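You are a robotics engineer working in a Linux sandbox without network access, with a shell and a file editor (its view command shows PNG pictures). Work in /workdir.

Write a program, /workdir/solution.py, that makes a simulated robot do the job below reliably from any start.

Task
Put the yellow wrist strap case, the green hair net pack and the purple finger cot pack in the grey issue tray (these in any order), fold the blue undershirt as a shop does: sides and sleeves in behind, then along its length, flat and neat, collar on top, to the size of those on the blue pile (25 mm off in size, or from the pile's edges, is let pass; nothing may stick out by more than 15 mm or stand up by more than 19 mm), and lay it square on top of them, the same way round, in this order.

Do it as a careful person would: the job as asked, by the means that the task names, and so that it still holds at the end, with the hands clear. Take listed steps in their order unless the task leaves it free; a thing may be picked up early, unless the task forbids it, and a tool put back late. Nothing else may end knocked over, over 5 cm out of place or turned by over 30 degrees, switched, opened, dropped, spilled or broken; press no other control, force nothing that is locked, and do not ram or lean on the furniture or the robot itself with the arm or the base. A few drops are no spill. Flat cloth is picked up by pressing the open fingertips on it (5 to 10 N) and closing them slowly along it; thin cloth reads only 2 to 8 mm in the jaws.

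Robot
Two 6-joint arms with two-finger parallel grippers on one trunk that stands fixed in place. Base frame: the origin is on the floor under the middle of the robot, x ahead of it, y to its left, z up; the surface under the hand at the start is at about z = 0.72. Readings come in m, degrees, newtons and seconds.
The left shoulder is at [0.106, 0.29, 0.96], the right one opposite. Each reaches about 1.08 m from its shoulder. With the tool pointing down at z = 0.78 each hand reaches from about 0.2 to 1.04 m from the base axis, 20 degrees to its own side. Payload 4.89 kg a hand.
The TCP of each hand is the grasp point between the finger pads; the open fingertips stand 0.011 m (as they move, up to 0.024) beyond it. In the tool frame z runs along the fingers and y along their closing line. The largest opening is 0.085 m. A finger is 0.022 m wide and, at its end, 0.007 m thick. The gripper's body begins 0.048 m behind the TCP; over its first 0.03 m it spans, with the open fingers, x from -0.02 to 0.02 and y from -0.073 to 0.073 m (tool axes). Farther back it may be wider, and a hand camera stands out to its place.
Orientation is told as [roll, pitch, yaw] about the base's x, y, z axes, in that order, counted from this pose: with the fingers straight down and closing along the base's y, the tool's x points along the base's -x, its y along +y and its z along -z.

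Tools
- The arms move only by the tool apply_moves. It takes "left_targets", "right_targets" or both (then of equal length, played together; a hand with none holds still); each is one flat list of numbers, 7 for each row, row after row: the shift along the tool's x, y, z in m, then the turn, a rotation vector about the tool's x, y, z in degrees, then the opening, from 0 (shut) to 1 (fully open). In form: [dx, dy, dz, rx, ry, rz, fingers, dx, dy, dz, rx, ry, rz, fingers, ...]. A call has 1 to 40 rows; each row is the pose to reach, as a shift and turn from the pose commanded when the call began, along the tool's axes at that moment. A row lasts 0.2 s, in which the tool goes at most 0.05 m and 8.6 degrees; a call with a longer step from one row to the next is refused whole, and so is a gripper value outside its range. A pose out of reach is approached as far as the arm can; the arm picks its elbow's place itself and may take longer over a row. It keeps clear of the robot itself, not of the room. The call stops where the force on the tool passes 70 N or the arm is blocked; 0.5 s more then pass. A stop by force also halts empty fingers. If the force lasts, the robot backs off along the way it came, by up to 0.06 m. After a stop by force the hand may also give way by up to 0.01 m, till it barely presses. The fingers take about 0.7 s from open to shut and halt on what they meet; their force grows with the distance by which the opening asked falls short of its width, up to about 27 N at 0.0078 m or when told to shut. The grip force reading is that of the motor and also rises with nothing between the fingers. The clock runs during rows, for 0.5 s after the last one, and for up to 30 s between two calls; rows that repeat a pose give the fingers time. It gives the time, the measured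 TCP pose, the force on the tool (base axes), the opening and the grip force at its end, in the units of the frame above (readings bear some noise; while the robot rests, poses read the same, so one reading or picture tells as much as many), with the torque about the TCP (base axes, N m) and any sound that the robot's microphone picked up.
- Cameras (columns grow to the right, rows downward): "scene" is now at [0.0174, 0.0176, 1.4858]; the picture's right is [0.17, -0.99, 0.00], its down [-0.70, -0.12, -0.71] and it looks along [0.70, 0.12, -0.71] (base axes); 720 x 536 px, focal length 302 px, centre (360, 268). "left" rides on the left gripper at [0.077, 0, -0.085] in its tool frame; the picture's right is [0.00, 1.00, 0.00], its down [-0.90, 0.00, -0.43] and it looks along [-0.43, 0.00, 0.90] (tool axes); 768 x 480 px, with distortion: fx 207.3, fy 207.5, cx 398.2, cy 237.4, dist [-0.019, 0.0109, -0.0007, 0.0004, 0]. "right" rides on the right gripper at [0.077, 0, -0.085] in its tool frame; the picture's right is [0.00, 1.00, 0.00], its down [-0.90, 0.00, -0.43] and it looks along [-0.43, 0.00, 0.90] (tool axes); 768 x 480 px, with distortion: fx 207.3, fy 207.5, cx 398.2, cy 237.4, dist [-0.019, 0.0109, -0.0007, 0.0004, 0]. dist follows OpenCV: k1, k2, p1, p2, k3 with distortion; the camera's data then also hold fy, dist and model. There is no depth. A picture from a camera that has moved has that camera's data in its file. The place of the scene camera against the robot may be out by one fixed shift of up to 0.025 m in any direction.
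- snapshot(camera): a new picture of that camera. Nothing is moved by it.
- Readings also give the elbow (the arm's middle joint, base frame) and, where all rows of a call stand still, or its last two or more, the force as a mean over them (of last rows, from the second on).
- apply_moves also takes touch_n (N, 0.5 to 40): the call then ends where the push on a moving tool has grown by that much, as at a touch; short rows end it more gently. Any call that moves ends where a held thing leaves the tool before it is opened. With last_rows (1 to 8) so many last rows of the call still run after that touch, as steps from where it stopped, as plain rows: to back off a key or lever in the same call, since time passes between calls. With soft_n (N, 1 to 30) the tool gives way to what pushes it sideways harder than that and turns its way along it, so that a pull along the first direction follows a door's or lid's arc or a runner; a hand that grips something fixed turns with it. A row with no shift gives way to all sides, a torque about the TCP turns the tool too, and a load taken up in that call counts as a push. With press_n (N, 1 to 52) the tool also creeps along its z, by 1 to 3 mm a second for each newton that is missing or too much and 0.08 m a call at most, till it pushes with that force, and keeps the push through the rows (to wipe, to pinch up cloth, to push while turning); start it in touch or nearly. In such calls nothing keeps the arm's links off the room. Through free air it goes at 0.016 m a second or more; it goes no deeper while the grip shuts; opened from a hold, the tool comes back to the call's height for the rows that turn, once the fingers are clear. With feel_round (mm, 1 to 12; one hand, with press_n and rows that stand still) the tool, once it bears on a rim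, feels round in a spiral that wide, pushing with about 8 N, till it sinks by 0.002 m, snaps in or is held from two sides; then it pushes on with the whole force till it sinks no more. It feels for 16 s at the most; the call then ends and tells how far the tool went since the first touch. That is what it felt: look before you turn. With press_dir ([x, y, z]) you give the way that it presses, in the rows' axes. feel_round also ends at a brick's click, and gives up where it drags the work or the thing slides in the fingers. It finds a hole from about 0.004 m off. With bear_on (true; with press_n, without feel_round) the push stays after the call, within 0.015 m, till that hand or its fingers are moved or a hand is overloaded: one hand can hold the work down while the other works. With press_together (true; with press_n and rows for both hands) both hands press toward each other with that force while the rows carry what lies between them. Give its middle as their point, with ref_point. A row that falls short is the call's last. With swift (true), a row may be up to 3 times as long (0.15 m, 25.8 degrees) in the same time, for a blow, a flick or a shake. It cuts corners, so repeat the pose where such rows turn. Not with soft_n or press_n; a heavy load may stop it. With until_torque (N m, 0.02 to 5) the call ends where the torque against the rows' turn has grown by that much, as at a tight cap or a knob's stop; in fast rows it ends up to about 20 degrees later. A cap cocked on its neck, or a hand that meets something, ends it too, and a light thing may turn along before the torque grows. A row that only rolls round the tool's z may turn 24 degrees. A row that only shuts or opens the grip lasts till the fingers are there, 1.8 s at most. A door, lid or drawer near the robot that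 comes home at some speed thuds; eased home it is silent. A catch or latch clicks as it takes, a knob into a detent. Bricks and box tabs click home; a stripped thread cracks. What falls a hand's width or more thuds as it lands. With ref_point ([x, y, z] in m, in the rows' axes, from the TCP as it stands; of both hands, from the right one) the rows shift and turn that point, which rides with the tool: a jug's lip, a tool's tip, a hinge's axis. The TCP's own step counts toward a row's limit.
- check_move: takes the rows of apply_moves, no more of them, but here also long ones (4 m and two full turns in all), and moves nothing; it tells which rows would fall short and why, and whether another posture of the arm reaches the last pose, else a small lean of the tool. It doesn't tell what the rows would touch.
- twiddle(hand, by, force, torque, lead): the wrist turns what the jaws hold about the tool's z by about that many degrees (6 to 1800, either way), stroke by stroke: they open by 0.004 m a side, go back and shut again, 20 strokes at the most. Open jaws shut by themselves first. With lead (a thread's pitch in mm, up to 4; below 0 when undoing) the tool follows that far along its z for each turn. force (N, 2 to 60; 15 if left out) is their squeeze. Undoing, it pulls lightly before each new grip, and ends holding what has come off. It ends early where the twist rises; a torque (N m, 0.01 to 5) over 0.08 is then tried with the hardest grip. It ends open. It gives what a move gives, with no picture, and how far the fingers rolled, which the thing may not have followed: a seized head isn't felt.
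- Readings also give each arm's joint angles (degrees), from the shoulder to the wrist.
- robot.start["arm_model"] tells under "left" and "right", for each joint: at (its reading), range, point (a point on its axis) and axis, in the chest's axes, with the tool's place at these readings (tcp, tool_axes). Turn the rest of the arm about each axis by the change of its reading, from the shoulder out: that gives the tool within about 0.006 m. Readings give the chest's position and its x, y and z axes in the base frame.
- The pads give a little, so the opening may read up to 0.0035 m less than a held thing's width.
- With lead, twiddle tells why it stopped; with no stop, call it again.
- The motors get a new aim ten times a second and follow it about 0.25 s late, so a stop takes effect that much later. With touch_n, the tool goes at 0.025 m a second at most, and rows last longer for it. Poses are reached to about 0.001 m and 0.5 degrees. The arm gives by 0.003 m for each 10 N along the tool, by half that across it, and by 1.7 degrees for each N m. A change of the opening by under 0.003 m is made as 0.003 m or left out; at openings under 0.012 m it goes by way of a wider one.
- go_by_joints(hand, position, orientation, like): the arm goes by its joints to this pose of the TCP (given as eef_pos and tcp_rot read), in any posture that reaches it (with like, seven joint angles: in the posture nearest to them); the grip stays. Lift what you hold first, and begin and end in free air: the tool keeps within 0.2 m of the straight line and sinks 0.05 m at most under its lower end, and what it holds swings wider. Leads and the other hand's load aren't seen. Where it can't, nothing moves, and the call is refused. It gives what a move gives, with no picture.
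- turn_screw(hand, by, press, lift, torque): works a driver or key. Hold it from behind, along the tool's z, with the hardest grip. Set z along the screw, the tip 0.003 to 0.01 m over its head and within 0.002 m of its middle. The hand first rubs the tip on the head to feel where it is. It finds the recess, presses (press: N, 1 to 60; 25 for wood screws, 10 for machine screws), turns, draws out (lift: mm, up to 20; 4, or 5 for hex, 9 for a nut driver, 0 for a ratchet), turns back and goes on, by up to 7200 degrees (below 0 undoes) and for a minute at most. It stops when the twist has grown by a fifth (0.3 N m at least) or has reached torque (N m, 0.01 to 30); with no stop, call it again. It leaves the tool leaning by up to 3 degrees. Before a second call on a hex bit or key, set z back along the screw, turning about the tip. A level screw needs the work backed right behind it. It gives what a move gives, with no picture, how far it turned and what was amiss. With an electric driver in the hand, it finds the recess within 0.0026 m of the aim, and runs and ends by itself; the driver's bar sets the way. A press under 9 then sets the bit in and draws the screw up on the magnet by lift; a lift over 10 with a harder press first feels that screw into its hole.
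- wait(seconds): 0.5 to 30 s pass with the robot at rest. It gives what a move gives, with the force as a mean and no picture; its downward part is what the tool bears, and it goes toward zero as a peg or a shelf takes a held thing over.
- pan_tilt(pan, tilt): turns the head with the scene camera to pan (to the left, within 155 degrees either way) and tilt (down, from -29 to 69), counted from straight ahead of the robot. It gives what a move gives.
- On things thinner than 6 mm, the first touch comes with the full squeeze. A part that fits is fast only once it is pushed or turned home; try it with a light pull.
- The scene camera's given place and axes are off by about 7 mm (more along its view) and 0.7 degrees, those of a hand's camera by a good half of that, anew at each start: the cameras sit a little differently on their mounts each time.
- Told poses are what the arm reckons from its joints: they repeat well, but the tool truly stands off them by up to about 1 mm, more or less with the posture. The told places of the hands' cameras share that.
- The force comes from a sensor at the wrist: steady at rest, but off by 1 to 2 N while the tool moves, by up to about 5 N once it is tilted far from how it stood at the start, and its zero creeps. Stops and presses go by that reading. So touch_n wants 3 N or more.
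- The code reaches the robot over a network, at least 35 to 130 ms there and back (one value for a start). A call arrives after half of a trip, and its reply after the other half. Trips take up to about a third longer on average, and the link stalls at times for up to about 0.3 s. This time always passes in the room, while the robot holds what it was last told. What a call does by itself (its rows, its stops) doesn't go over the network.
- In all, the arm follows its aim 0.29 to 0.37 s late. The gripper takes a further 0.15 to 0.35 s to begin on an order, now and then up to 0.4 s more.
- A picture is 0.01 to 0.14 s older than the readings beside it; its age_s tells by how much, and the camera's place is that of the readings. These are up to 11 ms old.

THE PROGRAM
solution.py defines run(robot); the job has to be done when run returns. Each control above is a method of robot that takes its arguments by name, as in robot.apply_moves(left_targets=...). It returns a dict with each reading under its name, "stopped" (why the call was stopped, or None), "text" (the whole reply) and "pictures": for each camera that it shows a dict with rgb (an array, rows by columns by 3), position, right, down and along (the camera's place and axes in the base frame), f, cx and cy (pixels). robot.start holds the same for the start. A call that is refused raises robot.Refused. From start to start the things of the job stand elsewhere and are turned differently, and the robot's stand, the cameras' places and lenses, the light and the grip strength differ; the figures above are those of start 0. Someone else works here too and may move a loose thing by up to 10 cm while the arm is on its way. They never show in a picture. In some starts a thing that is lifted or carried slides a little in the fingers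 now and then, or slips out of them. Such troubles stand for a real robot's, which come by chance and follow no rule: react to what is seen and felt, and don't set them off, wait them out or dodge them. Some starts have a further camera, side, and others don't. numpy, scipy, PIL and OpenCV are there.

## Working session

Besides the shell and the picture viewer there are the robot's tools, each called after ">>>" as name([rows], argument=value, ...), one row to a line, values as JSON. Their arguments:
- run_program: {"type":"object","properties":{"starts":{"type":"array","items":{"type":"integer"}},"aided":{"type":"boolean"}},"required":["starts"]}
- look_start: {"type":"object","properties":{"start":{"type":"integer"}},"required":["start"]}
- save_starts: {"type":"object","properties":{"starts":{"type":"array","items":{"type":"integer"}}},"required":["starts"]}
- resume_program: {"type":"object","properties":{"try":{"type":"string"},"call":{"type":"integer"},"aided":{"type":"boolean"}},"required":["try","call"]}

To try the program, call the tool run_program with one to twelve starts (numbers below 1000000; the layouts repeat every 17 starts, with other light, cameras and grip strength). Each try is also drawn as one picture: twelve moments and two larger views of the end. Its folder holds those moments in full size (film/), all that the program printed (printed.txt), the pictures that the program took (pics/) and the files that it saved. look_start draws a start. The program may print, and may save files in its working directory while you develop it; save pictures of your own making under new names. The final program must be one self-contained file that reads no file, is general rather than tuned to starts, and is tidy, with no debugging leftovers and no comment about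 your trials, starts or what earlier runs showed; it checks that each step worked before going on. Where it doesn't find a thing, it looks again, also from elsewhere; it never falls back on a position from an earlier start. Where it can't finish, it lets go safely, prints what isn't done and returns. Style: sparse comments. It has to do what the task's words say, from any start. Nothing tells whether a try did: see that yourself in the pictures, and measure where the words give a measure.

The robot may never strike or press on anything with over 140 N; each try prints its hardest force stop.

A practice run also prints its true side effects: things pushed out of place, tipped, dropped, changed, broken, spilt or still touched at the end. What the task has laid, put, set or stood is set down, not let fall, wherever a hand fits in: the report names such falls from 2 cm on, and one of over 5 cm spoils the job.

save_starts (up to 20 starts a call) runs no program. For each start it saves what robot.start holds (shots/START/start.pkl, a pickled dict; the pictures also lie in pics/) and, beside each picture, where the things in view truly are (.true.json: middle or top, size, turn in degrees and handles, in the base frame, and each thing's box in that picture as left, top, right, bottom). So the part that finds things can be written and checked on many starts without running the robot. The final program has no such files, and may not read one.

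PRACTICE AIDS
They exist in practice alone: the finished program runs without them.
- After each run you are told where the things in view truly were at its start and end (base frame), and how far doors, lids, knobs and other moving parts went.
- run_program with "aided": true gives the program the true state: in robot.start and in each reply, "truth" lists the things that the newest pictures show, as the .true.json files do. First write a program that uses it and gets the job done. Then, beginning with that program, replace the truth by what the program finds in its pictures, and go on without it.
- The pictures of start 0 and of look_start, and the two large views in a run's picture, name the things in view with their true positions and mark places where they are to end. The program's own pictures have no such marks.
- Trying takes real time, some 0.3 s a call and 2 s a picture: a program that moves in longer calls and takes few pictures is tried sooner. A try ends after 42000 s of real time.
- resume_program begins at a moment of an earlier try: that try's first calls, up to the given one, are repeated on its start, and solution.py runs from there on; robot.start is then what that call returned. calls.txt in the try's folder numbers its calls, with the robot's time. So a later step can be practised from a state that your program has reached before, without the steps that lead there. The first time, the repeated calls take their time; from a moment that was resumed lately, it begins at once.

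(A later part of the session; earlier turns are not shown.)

View /workdir/v/a.png

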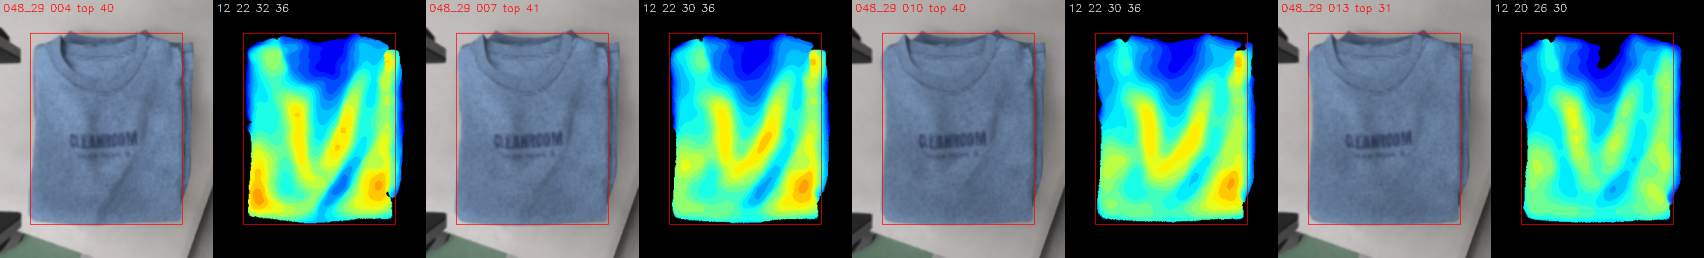

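```bash
cd /workdir; wc -l parts/*.py dev/m*.py; cat parts/f_shirt.py
```

```text
  295 parts/a_core.py
  372 parts/b_see.py
  346 parts/d_bench.py
   64 parts/dbg.py
  195 parts/e_cloth.py
  276 parts/f_shirt.py
   10 dev/m0.py
    2 dev/m1.py
    6 dev/m2.py
   18 dev/mklay.py
   13 dev/mont.py
 1597 total


# ---------------------------------------------------------------- the shirt

HANG = 0.61
NECK_TO_FOLD, FLAP = 0.058, 0.1


class Shirt:
    """Spreads the shirt out along the table's front edge, collar to the left, folds it and lays it on the pile."""

    def __init__(self, bench):
        self.bench, self.arms, self.hands = bench, bench.arms, Hands(bench.arms)
        self.arms.obstacles = [bench.tray, bench.pile]
        self.pile_y = bench.pile.corners()[:, 1].max()
        self.mid_y = min(self.pile_y + 0.41, bench.left_end - 0.42)

    def outline(self, hand, xy, height=0.4, alone=False):
        return Outline(self.bench.look_at(hand, xy, height, alone=alone), self.bench.pile)

    def line(self, span, x, z, speed=0.24, tilt=0.0, skew=(0.0, 0.0)):
        """Carries the cloth taut along the table's edge; `skew` sets the right hand farther and higher."""
        half = math.sqrt(span ** 2 - norm(skew) ** 2) / 2
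        left = self.mid_y + 0.3 if z < 0.45 else min(self.mid_y + 0.22, self.bench.left_end - 0.29)
        self.hands.carry([x, left, z], [x + skew[0], left - 2 * half, z + skew[1]], speed, tilt)

    def comb(self, span, x, z, skew=0.0):
        """Lets the cloth hang in front of the table and draws it up over the edge."""
        self.line(span, -0.05, 0.4, 0.45, skew=(0, skew))
        self.line(span, -0.08, 0.08, 0.45, skew=(0, skew))
        self.arms.level(1)
        self.line(span, 0.05, 0.05, skew=skew * direction(25))
        self.line(span, x, z, skew=skew * direction(25))
        self.hands.check()

    def trail(self, angle=120):
        """Lifts the shirt by its corner toward that heading and trails it to the left."""
        hands = self.hands
        corner = self.outline("right", [0.25, self.pile_y + 0.25], 0.44, alone=True).extreme(angle)
        shirt = self.outline("left", corner + [0.03, 0.0], 0.33, alone=True)
        corner = shirt.extreme(angle)
        inward = shirt.inward(corner, 0.07)
        hands.pinch({"left": hands.touching("left", corner + 0.03 * direction(inward), wrap(inward, 180), 0.035, 0.003)})
        self.arms.move("left", by=0.1 * UP)
        hands.haul({"left": hands.carrying("left", [0.2, self.pile_y + 0.18, HANG + 0.15], -60)}, 0.5)
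        self.arms.level(2)
        hands.check(["left"])
        hands.haul({"left": hands.carrying("left", [0.2, self.pile_y + 0.21, HANG], -60)}, 0.3)
        hands.haul({"left": hands.carrying("left", [0.2, self.mid_y + 0.29, HANG - 0.4], -90)}, 0.3)

    def take_diagonal(self, angle=-140):
        """Adds the trailing corner toward that heading and spreads the shirt between the two."""
        hands = self.hands
        for again in range(2):
            if again:
                hands.haul({"right": hands.carrying("right", [0.36, self.pile_y + 0.22, 0.06], hands.yaw("right"))})
                hands.release(["right"])
            corner = self.outline("right", [0.2, self.pile_y + 0.16], 0.36).extreme(angle)
            hands.scoop({"right": hands.scooping("right", corner, angle + np.array([190, 170, 210]))})
            self.arms.move("right", by=0.05 * UP)
            self.line(0.58, 0.12, 0.52, 0.45)
            self.comb(hands.stretch(0.76) - 0.015, 0.44, 0.16)
            if not Outline(self.bench.look("scene"), self.bench.pile).is_hem(210):
                break
        hands.haul({"left": hands.carrying("left", at(hands.tip("left")[:2] - [0.02, 0.1], 0.07), -90)})
        hands.release(["left"])

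    def take_neck(self):
        """Changes the left hand's grip to the neck, above the right hand's hem corner, and lays the shirt out."""
        hands = self.hands
        tip, neck = self.outline("left", [0.2, self.mid_y + 0.03], 0.36).sleeve(210)
        seam = unit(tip - neck)
        xy = neck + 0.025 * seam + 0.016 * across(seam)
        hands.pinch({"left": hands.touching("left", xy, heading(hands.tip("right")[:2] - xy), 0.035)})
        hands.carry([0.17, self.mid_y + 0.07, 0.68], [0.25, self.mid_y - 0.17, 0.2], 0.45)
        self.arms.level(2)
        self.line(0.54, 0.12, 0.5, 0.45, skew=(0, 0.1))
        span = hands.stretch(0.7)
        self.comb(span - 0.01, 0.37, 0.07, np.interp(span, (0.56, 0.68), (0.03, 0.1)))
        hands.carry(at(hands.tip("left")[:2] - [0, 0.005], 0.045), at(hands.tip("right")[:2] + [0, 0.005], 0.03))
        hands.release()

    def fold_far_side(self):
        """Picks the shirt up along the near side's fold and lays it out on its other face, that side folded in."""
        hands = self.hands
        shirt = self.outline("left", [0.24, self.mid_y + 0.2])
        tip, neck = shirt.sleeve(170)
        seam = unit(tip - neck)
        shoulder = shirt.inside(neck + 0.077 * seam, across(seam), 0.021)
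        shirt = self.outline("right", [0.24, self.mid_y - 0.22])
        corner = shirt.extreme(240)
        side = unit(shirt.edge(corner + [0.1, 0.18], 180) - corner)
        hem = shirt.inside(corner - FLAP * across(side), side, 0.022)
        if not 0.5 < norm(shoulder - hem) < 0.64:
            raise Trouble("the shirt does not lie at its full length")
        hands.pinch({"left": hands.touching("left", shoulder, -90, 0.05),
                     "right": hands.touching("right", hem, heading(side), 0.07)})
        span = hands.span()
        self.line(span, 0.2, 0.2, 0.4)
        self.line(span + 0.02, 0.15, 0.52, 0.45)
        span = hands.stretch(span + 0.08) - 0.02
        self.comb(span, 0.44, 0.07)
        self.line(span - 0.025, 0.49, 0.05, tilt=-20)
        hands.release()

    def fold_near_side(self):
        """Draws the shirt to the table's edge by sleeve and hem corner, and folds them in."""
        hands = self.hands
        shirt = self.outline("left", [0.24, self.mid_y + 0.2])
        sleeve, neck = shirt.sleeve(165)
        inward = shirt.inward(sleeve)
        shirt = self.outline("right", [0.28, self.mid_y - 0.22], 0.44)
        corner = shirt.extreme(230)
        top = neck - [NECK_TO_FOLD, 0.03]
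        bottom = shirt.edge(corner + [0.2, 0.1], 0) - [self.bench.pile.width - 0.012, 0]
        hands.scoop({"left": hands.scooping("left", sleeve, [np.clip(inward, -35, -5)], 0.03),
                     "right": hands.scooping("right", corner, [35, 20, 5], 0.035)})
        over = across(unit(bottom - top))
        grips = np.array([hands.tip(h)[:2] for h in HANDS])
        flaps = (top - grips) @ over
        feet = grips + np.outer(flaps, over) + [0.03 - min(top[0], bottom[0]), 0]
        for part, rise, tilt in ((-1, 0, 20), (-0.55, 0.45, 10), (0.1, 0.65, 0), (0.65, 0.5, -20), (1, 0.03, -40)):
            hands.carry(*[at(foot + part * flap * over, 0.022 + rise * flap)
                          for foot, flap in zip(feet, flaps - [0.035 * (part > 0), 0])], 0.2, tilt)
        hands.check()
        hands.release()

    def take_edge(self, shirt, corners, hands, depth, thickness):
        """Scoops up the edge between two corners, close to them."""
        line, options = unit(corners["right"] - corners["left"]), {}
        for hand in hands:
            inner = corners[hand] + 0.022 * SIDE[hand] * line + depth * across(line)
            reach = np.clip(norm(shirt.edge(inner, heading(line) - 90) - inner), depth - 0.005, 0.07)
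            options[hand] = self.hands.scooping(hand, inner - reach * across(line),
                                                heading(line) + 90 - np.array([0, 15, 30]) * SIDE[hand], reach, thickness)
        self.hands.scoop(options)

    def fold_length(self):
        """Lays the hem on the shoulders, away from the tray; gives the shoulders' corners, near and far."""
        hands = self.hands
        shoulders = self.outline("left", [0.18, self.mid_y + 0.22]).shoulders()
        shirt = self.outline("right", [0.18, self.mid_y - 0.22])
        self.take_edge(shirt, {"left": shirt.extreme(225), "right": shirt.extreme(-45)}, HANDS, 0.034, 0.008)
        span = hands.span() + 0.006
        length = norm(shoulders.mean(axis=0) - (hands.tip("left") + hands.tip("right"))[:2] / 2) - 0.024

        def hold(part, rise, tilt):
            line = unit(shoulders[1] - shoulders[0]) if part > 0.4 else direction(0)
            middle = shoulders.mean(axis=0) - (0.024 + (1 - part) * length) * across(line)
            hands.carry(*[at(middle + side * span / 2 * line, 0.005 + rise * length / 2) for side in SPAN], 0.24, tilt, 8)

        hold(0.25, 0.66, -10)
        shift = shoulders[1, 1] - max(self.bench.left_end - 0.45, self.pile_y + 0.36)
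        if shift > 0:
            self.shift = -shift
            hold(0.39, 1.2, -10)
            shoulders = shoulders - [0, shift]
            hold(0.39, 1.25, -10)
        hold(0.47, 0.97, -10)
        hands.check()
        shoulders = Outline(self.bench.look("left"), self.bench.pile).shoulders()
        for stage in ((0.56, 0.91, -15), (0.75, 0.62, -25), (0.91, 0.32, -35), (1, 0.08, -45)):
            hold(*stage)
        hands.check()
        hands.release()
        return shoulders

    def lay_on_pile(self, shoulders):
        """Turns the packet over by its shoulders and lays it on the pile."""
        hands, bench = self.hands, self.bench
        bench.measure_pile()
        pile = self.arms.obstacles[1] = bench.pile
        shirt = self.outline("left", shoulders.mean(axis=0) - [-0.04, 0.14], alone=True)
        packet = Box.around(shirt.view.before(shirt.points, 0.012), 0.03)
        along = across(unit(shoulders[1] - shoulders[0]))
        missing = HANDS
        for depth in (0.036, 0.048, 0.06):
            self.take_edge(shirt, dict(zip(HANDS, shoulders[::-1])), missing, depth, 0.014)
            missing = [h for h in HANDS if self.arms.width(h) < 0.006]
            if not missing:
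                break
            hands.release(missing)
        else:
            raise Trouble("hem and shoulders do not come up together")
        grips = np.array([hands.tip(h)[:2] for h in HANDS])
        goals = np.array([pile.point(v @ along + 0.008, -v @ across(along)) for v in grips - packet.xy])
        radius = (grips.mean(axis=0) - packet.xy) @ along + packet.length / 2
        span, turned = hands.span(), heading(goals[0] - goals[1])

        def hang(xy, z, line, tilt=0.0):
            hands.carry(at(xy + direction(line) * span / 2, z), at(xy - direction(line) * span / 2, z), 0.24, tilt, 8)

        line = heading(grips[0] - grips[1])
        for cos, sin in map(direction, (10, 25, 60, 90)):
            hang(grips.mean(axis=0) - radius * (1 - cos) * along, 0.01 + radius * sin, line)
        span -= 0.006
        short = next((v for v in np.outer(np.arange(0, 0.3, 0.01), -direction(pile.yaw - 32))
                      if hands.carrying("left", at(goals[0] + v - 0.03 * direction(turned), 0.09), turned)), None)
        if short is None:
            raise Trouble("the left hand does not reach the pile")
        foot = goals.mean(axis=0) + short - (radius + 0.01) * direction(pile.yaw)
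        hang(grips.mean(axis=0) - radius * along, radius + 0.1, line + 20)
        hang(foot, radius + 0.1, turned)
        hands.check()
        span -= np.clip((hands.tension() - 1) * 0.002, -0.002, 0.02)
        for cos, sin in map(direction, (85, 60, 35)):
            hang(foot + radius * cos * direction(pile.yaw), 0.01 + radius * sin, turned)
        hang(goals.mean(axis=0) + short, pile.height + 0.028, turned, -20)
        hands.check()
        hands.release(["left"])
        end = goals[1] - min(0.004, norm(short) / 8) * direction(turned)
        hands.haul({"right": hands.carrying("right", at(end, pile.height + 0.022), hands.yaw("right"),
                                            30 * unit(pile.xy - end))}, 0.15)
        hands.check(["right"])
        hands.wipe_off("right", 0.05 * direction(pile.yaw - 8))

    def survey(self):
        arms, pile, cameras = self.arms, self.bench.pile, []
        leans = [turn(at(direction(pile.yaw - 90), 0), lean) @ tool(pile.yaw + 90, -6) for lean in (0, 10, 20, 30)]
        for place in ((0.06, 0.025), (0.0, -0.035), (-0.06, 0.025)):
            poses = [Pose(at(pile.point(*place), pile.height + 0.33) - axes @ EYE, axes, JAW) for axes in leans]
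            arms.travel({"left": self.bench.resting("left"),
                         "right": next((pose for pose in poses if arms.reaches("right", pose)), poses[0])})
            arms.level(1)
            arms.play()
            cameras.append(self.bench.look("right").camera)
        return Relief(cameras, pile)

    def pat(self, place, slide=(0.0, 0.0)):
        """Presses on the folded shirt and may slide it; both are given along and across the pile."""
        arms, pile = self.arms, self.bench.pile
        room = np.array([pile.length / 2 - 0.025, pile.width / 2 - 0.018])
        ends = [at(pile.point(*np.clip(v, -room, room)), pile.height) for v in (place, np.add(place, slide))]
        far = max(ends, key=lambda p: norm(p - arms.base["right"]))
        pose = self.hands.carrying("right", far, pile.yaw + 90 * (room - np.abs(place)).argmin(), width=0.02)
        if not pose:
            return
        height = tip_drop(pose.axes, pose.width) + pile.height + (0.01 if norm(slide) else 0.007)
        poses = [pose.but(at(pose.p - far + p, height)) for p in ends]
        if all(arms.reaches("right", pose) for pose in poses):
            arms.travel({"right": poses[0].but(by=0.045 * UP)})
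            arms.go({"right": poses[0]}, 0.12)
            arms.move("right")
            arms.go({"right": poses[1]}, 0.06, rows=0)
            arms.move("right", rows=int(norm(slide) > 0))
            arms.move("right", by=0.045 * UP)

    def square_up(self, relief):
        """Slides what lies askew toward the pile's edges; tells whether anything did."""
        slides = []
        for along in SPAN * 0.1:
            sides = relief.bounds(np.abs(relief.cells[..., 0] - along) < 0.02)[:, 1]
            if abs(sides.mean()) > 0.004:
                way = -np.sign(sides.mean())
                slides.append(([1.2 * along, way * ((way * sides).max() - 0.035)], [0, -1.2 * sides.mean()]))
        ends = relief.bounds()[:, 0]
        if abs(ends.mean()) > 0.011:
            way = -np.sign(ends.mean())
            slides += [([way * ((way * ends).max() - 0.045) - 0.015, v], [-ends.mean(), 0]) for v in SPAN * 0.085]
        for slide in slides:
            self.pat(*slide)
        return bool(slides)

    def smooth(self):
        relief = self.survey()
        for _ in range(2):
            if not self.square_up(relief):
                break
            relief = self.survey()
        for limit in (0.029, 0.033):
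            lumps = sorted(relief.lumps(limit)[:6], key=heading)
            if not lumps:
                break
            for place in lumps:
                self.pat(place)
            relief = self.survey()
```

```bash
cd /workdir; cat parts/e_cloth.py; cat dev/m0.py dev/m1.py dev/m2.py; cat mk.sh
```

```text
# ---------------------------------------------------------------- handling cloth

PRESS, GIVE = 8.0, 0.0003
FINGERTIP = 0.024
EXTRA_TILTS = sorted(itertools.product(itertools.product((0, -12, 12, -26, 26), repeat=2), repeat=2), key=norm)


class Hands:
    """Picks up, carries and lets go of cloth. Points are those of the fingertips."""

    def __init__(self, arms):
        self.arms = arms

    def tip(self, hand):
        pose = self.arms.pose(hand)
        return pose.p + FINGERTIP * pose.axes[:, 2]

    def span(self):
        return norm(self.tip("left") - self.tip("right"))

    def yaw(self, hand):
        return self.arms.pose(hand).yaw()

    def eased(self, hand, tip, axes, width):
        """The pose with the fingertips there that leans the least from these axes, or None."""
        outward = at(direction(self.arms.bearing(hand, tip)), 0)
        for lean in sorted(range(-48, 91, 3), key=abs):
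            leaning = turn(np.cross(outward, UP), lean) @ axes
            pose = Pose(tip - FINGERTIP * leaning[:, 2], leaning, width)
            if leaning[2, 2] < tip[2] - 0.5 and all(self.arms.reaches(hand, pose.but(by=m * outward)) for m in SPAN * 0.012):
                return pose
        return None

    def carrying(self, hand, tip, yaw, tilt=(0.0, 0.0), width=0.0):
        """`tilt` tips the fingers that way by that many degrees, as far as the walls allow."""
        for aside in (0, 15, 30, 45) if np.abs(self.arms.walls - tip[1]).min() < 0.4 else (0,):
            lean = np.add(tilt, [0, aside * SIDE[hand]])
            pose = self.eased(hand, np.array(tip), turn(at(-across(lean), 0), norm(lean)) @ tool(yaw), width)
            if pose:
                return pose
        return None

    def haul(self, goals, speed=0.24):
        """Queues straight moves, raised where they pass the tray or the pile."""
        arms = self.arms
        if None in goals.values():
            raise Trouble("the hands do not reach far enough to handle the shirt")
        arms.level()
        first = len(arms.queue["left"])
        arms.go(goals, speed)
        for hand in goals:
            arms.queue[hand][first:] = map(self.raised, arms.queue[hand][first:])

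    def raised(self, pose):
        return pose.but(by=max(0.0, self.arms.overlap(pose, 1.5) + 0.004) * UP)

    def carry(self, left, right, speed=0.24, tilt=0.0, splay=0.0):
        """Moves both hands, their jaws square to the line between them, tipped forward and inward."""
        line, best = heading(np.subtract(right, left)), (-math.inf, {"left": None})

        @functools.cache
        def option(hand, extra):
            tip, inward = left if hand == "left" else right, at(SIDE[hand] * direction(line), 0)
            attitude = (self.yaw(hand) + wrap(line - self.yaw(hand), 90),
                        tilt * direction(line + 90) + splay * inward[:2] + extra)
            pose = self.carrying(hand, tip, *attitude)
            if pose and pose.axes[:, 2] @ inward > 0:
                pose = self.carrying(hand, tip + FINGERTIP * (pose.axes[:, 2] @ inward) * inward, *attitude)
            return pose and self.raised(pose)

        for extras in EXTRA_TILTS:
            poses = {h: option(h, extra) for h, extra in zip(HANDS, extras)}
            if all(poses.values()):
                best = max(best, (self.arms.gap(poses, False), poses), key=lambda b: b[0])
            if best[0] > 0.025:
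                break
        self.haul(best[1], speed)

    def free(self, hand, pose):
        return self.arms.reaches(hand, pose.but(by=-0.01 * UP)) and self.arms.overlap(pose) < 0.008

    def touching(self, hand, xy, yaw, width, floor=0.0):
        for spin, lean in itertools.product((0, 25, -25, 50, -50, 90), (0, 10, -10, 20, -20, 30, -30, 40, -40)):
            axes = tool(yaw + spin, lean)
            pose = Pose(at(xy - 0.02 * axes[:2, 2], floor - 0.0005 + tip_drop(axes, width)), axes, width)
            if self.free(hand, pose):
                return pose
        raise Trouble(f"the {hand} hand cannot get at the cloth at {np.round(xy, 2)}")

    def descend(self, poses):
        arms = self.arms
        arms.go({h: pose.but(by=0.008 * UP) for h, pose in poses.items()}, 0.16)
        arms.go(poses)

    def pinch(self, poses):
        """Presses the open fingertips on flat cloth and shuts them along it."""
        arms = self.arms
        arms.travel({h: pose.but(by=0.085 * UP) for h, pose in poses.items()})
        self.descend(poses)
        for _ in range(5):
            arms.play()
            missing = {h: PRESS - arms.force(h)[2] for h in poses}
            pressed = {h: arms.pose(h).but(by=-GIVE * missing[h] * UP) for h in poses}
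            if max(missing.values()) < 3:
                break
            arms.go(pressed)
        for part in (0.8, 0.5, 0.0) if max(pose.width for pose in poses.values()) > 0.052 else (0.0,):
            for hand, pose in pressed.items():
                rise = tip_drop(pose.axes, pose.width * part) - tip_drop(pose.axes, pose.width)
                arms.move(hand, pose.p + rise * UP, width=pose.width * part)
        self.check(poses)

    def scooping(self, hand, corner, headings, depth=0.04, thickness=0.005, floor=0.0):
        """Ways in which one fingertip stays on the cloth while the other sweeps its corner up against it."""
        ways = []
        for rank, inward in enumerate(headings):
            for lean in (0, 10, -10, 20, -20):
                poses = []
                for width in np.linspace(depth + 0.012, 0.7 * thickness, 5):
                    tilt = math.degrees(math.asin(min(thickness / width, 0.57)))
                    cos, sin = direction(tilt)
                    axes = turn(at(direction(inward - 90), 0), tilt) @ tool(wrap(inward + 90, 180), lean)
                    middle = at(corner + direction(inward) * (depth - width * cos / 2),
                                floor - 0.0015 + (0.007 + width / 2) * sin + 0.011 * abs(axes[2, 0]))
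                    poses.append(Pose(middle - tip_drop(TOOL_DOWN, width) * axes[:, 2], axes, width))
                upright = self.carrying(hand, middle + 0.006 * UP, poses[0].yaw(), lean * direction(poses[0].yaw()))
                if upright and all(self.free(hand, pose) for pose in poses):
                    poses[-1].width = 0.0
                    ways.append((abs(lean) + 12 * rank, [poses[0].but(by=0.07 * UP)] + poses + [upright]))
        if not ways:
            raise Trouble(f"the {hand} hand cannot get at the corner at {np.round(corner, 2)}")
        return ways

    def scoop(self, options):
        """One hand after the other scoops and stands upright again, in ways that leave room between the arms."""
        arms = self.arms

        def cost(choice):
            poses, gap = {h: arms.pose(h) for h in HANDS} | {h: way[0] for h, (_, way) in zip(options, choice)}, 0.03
            for hand, (_, way) in zip(options, choice):
                for poses[hand] in (way[0], *way[-2:]):
                    gap = min(gap, arms.gap(poses, False))
            return sum(rank for rank, _ in choice) - 2000 * gap

        ways = {h: way for h, (_, way) in zip(options, min(itertools.product(*options.values()), key=cost))}
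        arms.travel({h: way[0] for h, way in ways.items()})
        for hand, way in ways.items():
            self.descend({hand: way[1]})
            arms.level(1)
            for pose in way[2:-1]:
                arms.go({hand: pose}, rows=2)
            self.check([hand])
            arms.go({hand: way[-1]}, 0.2)
            arms.level()

    def check(self, hands=HANDS):
        """Runs what is queued, and makes sure that these hands hold cloth."""
        arms = self.arms
        stopped = arms.play()
        if max(map(arms.width, hands)) > 0.012:
            arms.level(2)
            arms.play()
        if stopped or min(map(arms.width, hands)) < 0.0008:
            raise Trouble("a move was stopped" if stopped else "the cloth is not in the jaws")

    def stretch(self, most):
        """Draws the hands apart till the cloth between them is taut; gives its length."""
        line = self.tip("left") - self.tip("right")
        self.check()
        step = unit(line) * (most - norm(line)) / 2
        self.arms.go({h: self.arms.pose(h).but(by=step * SIDE[h]) for h in HANDS}, 0.2)
        self.arms.play(touch_n=3)
        return self.span()

    def tension(self):
        return (self.arms.force("right") - self.arms.force("left")) @ unit(self.tip("left") - self.tip("right")) / 2

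    def release(self, hands=HANDS, width=0.035):
        arms = self.arms
        arms.level()
        arms.go({h: arms.pose(h).but(width=width) for h in hands})
        axes = {h: arms.pose(h).axes for h in hands}
        self.haul({h: self.eased(h, self.tip(h) + 0.05 * UP - 0.04 * axes[h][:, 2], axes[h], width)
                   or self.carrying(h, self.tip(h) + 0.08 * UP, self.yaw(h), width=width) for h in hands}, 0.2)
        arms.level()

    def wipe_off(self, hand, way):
        """Lets go of an edge and strokes it flat with the inner finger."""
        self.arms.move(hand, width=self.arms.width(hand) + 0.01)
        pose = self.eased(hand, self.tip(hand) + at(way, 0), self.arms.pose(hand).axes, 0.03)
        if pose:
            self.haul({hand: pose}, 0.08)
        self.release([hand], 0.03)

STAGES=['trail','take_diagonal','take_neck','fold_far_side','fold_near_side','fold_length','lay_on_pile','smooth']
def chain(robot,first=None,last='smooth',arg=None):
    b=begin(robot); r=b.robot
    if not first:
        b.find_table(); b.find_pile(); P=Packs(b); P.stow(); P.move_tray(P.parking()); _log("home",P.home.xy,P.home.yaw); b.arms.travel({P.hand:b.resting(P.hand)}); b.arms.play(); r.pan_tilt(pan=0,tilt=35); _log('STATE',r.state())
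    s=Shirt(b)
    for n in STAGES[STAGES.index(first or 'trail'):STAGES.index(last)+1]:
        b.arms.play(); _log('STAGE',n,'t',b.arms.reading['time_s'],arg if arg is None else arg.round(4).tolist()); arg=getattr(s,n)(*([] if arg is None else [arg]))
    return s
@logged
def run(robot): chain(robot)
@logged
def run(robot):
    t=round(robot.start['time_s'])
    if t==219: chain(robot,'lay_on_pile',arg=np.array([[0.0179, 0.124], [0.2969, 0.1216]]))
    else: chain(robot,'take_diagonal')
STARTS=[17,29]
(cat parts/?_*.py parts/dbg.py; python dev/states.py; for n in "$@"; do cat dev/$n.py; done) > solution.py; python -m py_compile solution.py
```

```bash
cd /workdir; cat parts/a_core.py
```

```text
import functools
import itertools
import math

import cv2
import numpy as np
from scipy import ndimage, optimize
from scipy.spatial import cKDTree
from scipy.spatial.distance import cdist
from scipy.spatial.transform import Rotation

HANDS = ("left", "right")
SIDE = {"left": 1, "right": -1}
OTHER = {"left": "right", "right": "left"}
UP = np.array([0.0, 0.0, 1.0])
SPAN = np.array([-1.0, 1.0])
TOOL_DOWN = np.diag([-1.0, 1.0, -1.0])
CUBE = np.array([[x, y, z] for z in (1, -1) for x, y in ((-1, 1), (-1, -1), (1, -1), (1, 1))], float)
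JAW = 0.085
TABLE_HEIGHT, TABLE_WIDTH, WALL_GAP = 0.72, 1.4, 0.012
UPPER_ARM, FOREARM, WRIST_OFFSET, WRIST_LINK, TOOL_LINK = 0.425, 0.392, 0.134, 0.1, 0.242


class Trouble(Exception):
    pass


# ---------------------------------------------------------------- geometry

def norm(v):
    return float(np.linalg.norm(v))


def unit(v):
    return np.asarray(v, float) / max(norm(v), 1e-9)


def heading(v):
    return math.degrees(math.atan2(v[1], v[0]))


def direction(degrees):
    return np.array([math.cos(math.radians(degrees)), math.sin(math.radians(degrees))])


def across(v):
    return np.array([-v[1], v[0]])


def wrap(angle, period=360.0):
    return (angle + period / 2) % period - period / 2


def at(xy, z):
    return np.array([xy[0], xy[1], z], float)


def turn(axis, degrees):
    return Rotation.from_rotvec(unit(axis) * degrees, degrees=True).as_matrix()


def tool(yaw=0.0, lean=0.0):
    """Fingers down, then tipped by `lean` toward the heading `yaw`; the jaws close across it."""
    return turn(UP, yaw) @ turn([0, 1, 0], -lean) @ TOOL_DOWN


def tip_drop(axes, width):
    """How far the lowest point of the fingers lies under the TCP."""
    reach = 0.0245 - 0.057 + math.sqrt(0.057 ** 2 - (width / 2 - 0.005) ** 2)
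    return reach * -axes[2, 2] + 0.011 * abs(axes[2, 0]) + width / 2 * abs(axes[2, 1])


# ---------------------------------------------------------------- arms

class Pose:
    def __init__(self, p, axes, width):
        self.p, self.axes, self.width = np.array(p, float), axes, width

    def but(self, p=None, axes=None, width=None, by=0.0):
        return Pose(np.add(self.p if p is None else p, by),
                    self.axes if axes is None else axes,
                    self.width if width is None else width)

    def yaw(self):
        x, y, _ = self.axes.T
        return heading([y[1] - x[0], -y[0] - x[1]])

    def turn_to(self, other):
        return Rotation.from_matrix(self.axes.T @ other.axes).as_rotvec(degrees=True)

    def toward(self, other, f, spin):
        return Pose(self.p + (other.p - self.p) * f, self.axes @ turn(spin, norm(spin) * f),
                    self.width + (other.width - self.width) * f)

    def solids(self, slack=0.0):
        """The gripper as boxes, each given by its corners."""
        half, tip = self.width / 2, tip_drop(TOOL_DOWN, self.width)
        parts = (([0, half + 0.005, tip - 0.019], [0.0125, 0.007, 0.021]),
                 ([0, half + 0.011, tip - 0.027], [0.011, 0.008, 0.02]),
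                 ([0, half + 0.018, tip - 0.056], [0.018, 0.017, 0.019]),
                 ([0, half * 0.7 + 0.022, tip - 0.08], [0.02, 0.03, 0.016]),
                 ([0, 0.015, -0.08], [0.034, 0.025, 0.012]))
        return [self.p + (np.multiply(middle, [1, side, 1]) + CUBE * np.add(size, slack)) @ self.axes.T
                for side in (1, -1) for middle, size in parts]


class Arms:
    """Queues rows for both hands, in the table's frame: x from its front edge, z from its top."""

    def __init__(self, robot):
        self.robot = robot
        self.reading = robot.start
        self.queue = {h: [] for h in HANDS}
        self.walls, self.obstacles = SPAN * math.inf, []
        self.set_frame(UP * TABLE_HEIGHT, np.eye(3))

    def set_frame(self, origin, frame):
        self.origin, self.frame = origin, frame
        chest = np.array(self.reading["chest position"])
        self.base = {h: self.local(chest + [0.06, 0.42 * SIDE[h], 0.0]) for h in HANDS}
        self.sent = {h: self.measured(h) for h in HANDS}

    def local(self, point):
        return (np.asarray(point) - self.origin) @ self.frame

    def measured(self, hand):
        axes = Rotation.from_euler("xyz", self.reading[hand + "_tcp_rot"], degrees=True).as_matrix()
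        return Pose(self.local(self.reading[hand + "_eef_pos"]), self.frame.T @ axes @ TOOL_DOWN,
                    min(self.width(hand), JAW))

    def width(self, hand):
        return self.reading[hand + "_gripper_width"]

    def force(self, hand):
        return self.reading[hand + "_wrist_force"] @ self.frame

    def pose(self, hand):
        return self.queue[hand][-1] if self.queue[hand] else self.sent[hand]

    def bearing(self, hand, xy):
        """Heading of the arm's plane when the hand stands over xy."""
        v = np.asarray(xy)[:2] - self.base[hand][:2]
        return heading(v) + SIDE[hand] * math.degrees(math.asin(min(1.0, WRIST_OFFSET / norm(v))))

    def links(self, hand, p, axes, slack=1.0):
        """The arm's joints from the shoulder to the TCP, or None if the pose is out of reach."""
        base, side, z = self.base[hand], SIDE[hand], axes[:, 2]
        wrist = p - TOOL_LINK * z
        if norm((wrist - base)[:2]) < 0.2:
            return None
        out = at(direction(self.bearing(hand, wrist)), 0)
        pitch = at(across(out), 0)
        if abs(z @ pitch) > 0.94:
            return None
        link = unit(np.cross(z, pitch))
        knuckle = wrist - WRIST_LINK * link
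        r, h = (knuckle - base) @ out, knuckle[2] - base[2]
        cos = (r * r + h * h - UPPER_ARM ** 2 - FOREARM ** 2) / (2 * UPPER_ARM * FOREARM)
        if not -0.88 - 0.03 * slack < cos < 0.975 + 0.024 * slack:
            return None
        bend = math.acos(cos)
        lift = math.atan2(r, h) - math.atan2(FOREARM * math.sin(bend), UPPER_ARM + FOREARM * cos)
        nod = math.degrees(lift + bend + math.atan2(link[2], link @ out))
        if not (-1.6 < lift < 1.9 and -60 < nod < 268 + 6 * slack and axes[:, 0] @ link < 0.985):
            return None
        elbow = base + UPPER_ARM * (out * math.sin(lift) + UP * math.cos(lift))
        inward = -side * WRIST_OFFSET * pitch
        return np.array([base, base + inward, elbow + inward, elbow, knuckle - inward, knuckle, wrist, p])

    def roll(self, hand, pose):
        z = pose.axes[:, 2]
        link = np.cross(z, at(direction(self.bearing(hand, pose.p - TOOL_LINK * z) + 90), 0))
        return heading([-pose.axes[:, 0] @ link, pose.axes[:, 1] @ link])

    def reaches(self, hand, pose):
        if self.links(hand, pose.p, pose.axes, 0.0) is None:
            return False
        balls = self.balls(hand, pose)
        return self.wall_gap(balls) > 0.016 and (balls[:80, 2] - balls[:80, 3]).min() > 0

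    def overlap(self, pose, steepness=10.0):
        """How far the gripper would have to rise to clear the obstacles, whose sides count as slopes."""
        points = np.vstack(pose.solids())
        return max([(box.height - steepness * (box.outside(points) - 0.015).clip(0) - points[:, 2]).max()
                    for box in self.obstacles] + [-1.0])

    def wall_gap(self, balls):
        return ((self.walls - balls[:, 1:2]) * SPAN - balls[:, 3:]).min()

    def balls(self, hand, pose):
        """The arm as a chain of balls (x, y, z, radius), or None if the pose is out of reach."""
        links = self.links(hand, pose.p, pose.axes)
        if links is None:
            return None
        base, shoulder, upper, elbow, fore, knuckle, wrist, _ = links
        beyond = lambda a, b: a + 0.028 * unit(a - b)
        on_tool = lambda *v: pose.p + pose.axes @ v
        half = 0.035 + pose.width / 5
        starts, ends, radii = map(np.array, zip(
            (base, beyond(shoulder, base), 0.06), (shoulder, upper, 0.058), (beyond(upper, elbow), elbow, 0.06),
            (elbow, fore, 0.042), (beyond(fore, knuckle), knuckle, 0.042), (beyond(knuckle, wrist), wrist, 0.042),
            (on_tool(0, 0, -0.27), on_tool(0, 0, -0.1), 0.042),
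            (on_tool(0.04, 0, -0.12), on_tool(0.08, 0, -0.095), 0.022),
            (on_tool(0, -half, -0.075), on_tool(0, half, -0.075), 0.024),
            (on_tool(0, 0, -0.05), on_tool(0, 0, 0.01), 0.015)))
        return np.c_[np.linspace(starts, ends, 10, axis=1).reshape(-1, 3), np.repeat(radii, 10)]

    def gap(self, poses, walls=True):
        """Free space between the arms and to the walls; negative also if a pose is out of reach."""
        a, b = (self.balls(h, poses[h]) for h in HANDS)
        if a is None or b is None:
            return -1.0
        between = (cdist(a[:, :3], b[:, :3]) - a[:, 3:] - b[:, 3]).min()
        return min(between, self.wall_gap(a), self.wall_gap(b)) if walls else between

    def go(self, goals, speed=0.5, rows=1):
        """Queues straight moves that begin and end together."""
        if len(goals) > 1:
            self.level()
        spins = {}
        for hand, goal in goals.items():
            start = self.pose(hand)
            spins[hand] = start.turn_to(goal)
            if abs(self.roll(hand, goal) - self.roll(hand, start) - spins[hand][2]) > 180:
                spins[hand] -= 360 * unit(spins[hand])
            rows = max(rows, math.ceil(norm(goal.p - start.p) / (0.2 * speed)),
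                       math.ceil(norm(spins[hand]) / (8.4 if speed < 0.25 else 20)))
        for hand, goal in goals.items():
            start = self.pose(hand)
            self.queue[hand] += [start.toward(goal, (i + 1) / rows, spins[hand]) for i in range(rows)]

    def move(self, hand, p=None, axes=None, width=None, by=0.0, speed=0.5, rows=1):
        self.go({hand: self.pose(hand).but(p, axes, width, by)}, speed, rows)

    def clearance(self):
        """The least gap between the arms over the queued rows."""
        return min((self.gap({h: (self.queue[h][row:] + [self.pose(h)])[0] for h in HANDS})
                    for row in range(max(map(len, self.queue.values())))), default=1.0)

    def travel(self, goals, speed=0.6):
        """Queues a way through free air on which the arms keep apart."""
        self.level()
        before, best = self.queue, (-math.inf, None)
        singly = [{h: goal} for h, goal in goals.items()]
        upright = {}
        for hand, goal in goals.items():
            middle = (self.pose(hand).p + goal.p) / 2
            out = (middle - self.base[hand])[:2]
            middle = at(self.base[hand][:2] + unit(out) * np.clip(norm(out), 0.5, 0.75), max(middle[2], 0.2))
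            upright[hand] = Pose(middle, tool(self.bearing(hand, middle)), goal.width)
        for way in ([goals], singly, singly[::-1], [upright, goals], [upright] + singly, [upright] + singly[::-1]):
            self.queue = {h: list(rows) for h, rows in before.items()}
            for leg in way:
                self.go(leg, speed)
                self.level()
            best = max(best, (self.clearance(), self.queue), key=lambda b: b[0])
            if best[0] > min(0.03, self.gap(self.sent), self.gap({h: self.pose(h) for h in HANDS})) - 0.002:
                break
        self.queue = best[1]

    def level(self, extra=0):
        count = max(map(len, self.queue.values())) + extra
        for hand in HANDS:
            self.queue[hand] += [self.pose(hand)] * (count - len(self.queue[hand]))

    def play(self, **options):
        """Runs the queued rows; gives the reason if they were stopped."""
        hands = [h for h in HANDS if self.queue[h]]
        self.level()
        clearance, queue, self.queue = self.clearance(), self.queue, {h: [] for h in HANDS}
        if clearance < min(0.006, self.gap(self.sent) - 0.002):
            raise Trouble("a move is out of reach or brings the arms too close together")
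        for first in range(0, len(queue["left"]), 40):
            call, swift = dict(options), False
            for hand in hands:
                start, poses = self.sent[hand], queue[hand][first:first + 40]
                call[hand + "_targets"] = [
                    float(x) for q in poses
                    for x in (*(start.axes.T @ (q.p - start.p)), *start.turn_to(q), np.clip(q.width / JAW, 0, 1))]
                swift |= any(norm(b.p - a.p) > 0.0495 or norm(a.turn_to(b)) > 8.5
                             for a, b in zip([start] + poses, poses))
            if swift:
                call["swift"] = True
            self.reading = self.robot.apply_moves(**call)
            stopped = self.reading["stopped"]
            for hand in hands:
                aim, real = queue[hand][first:first + 40][-1], self.measured(hand)
                if norm(aim.turn_to(real)) > 4:
                    aim = real.but(width=aim.width)
                elif stopped or "press_n" in options or norm(aim.p - real.p) > 0.02:
                    aim = aim.but(real.p)
                self.sent[hand] = aim
            if stopped:
                return stopped
        return None
```

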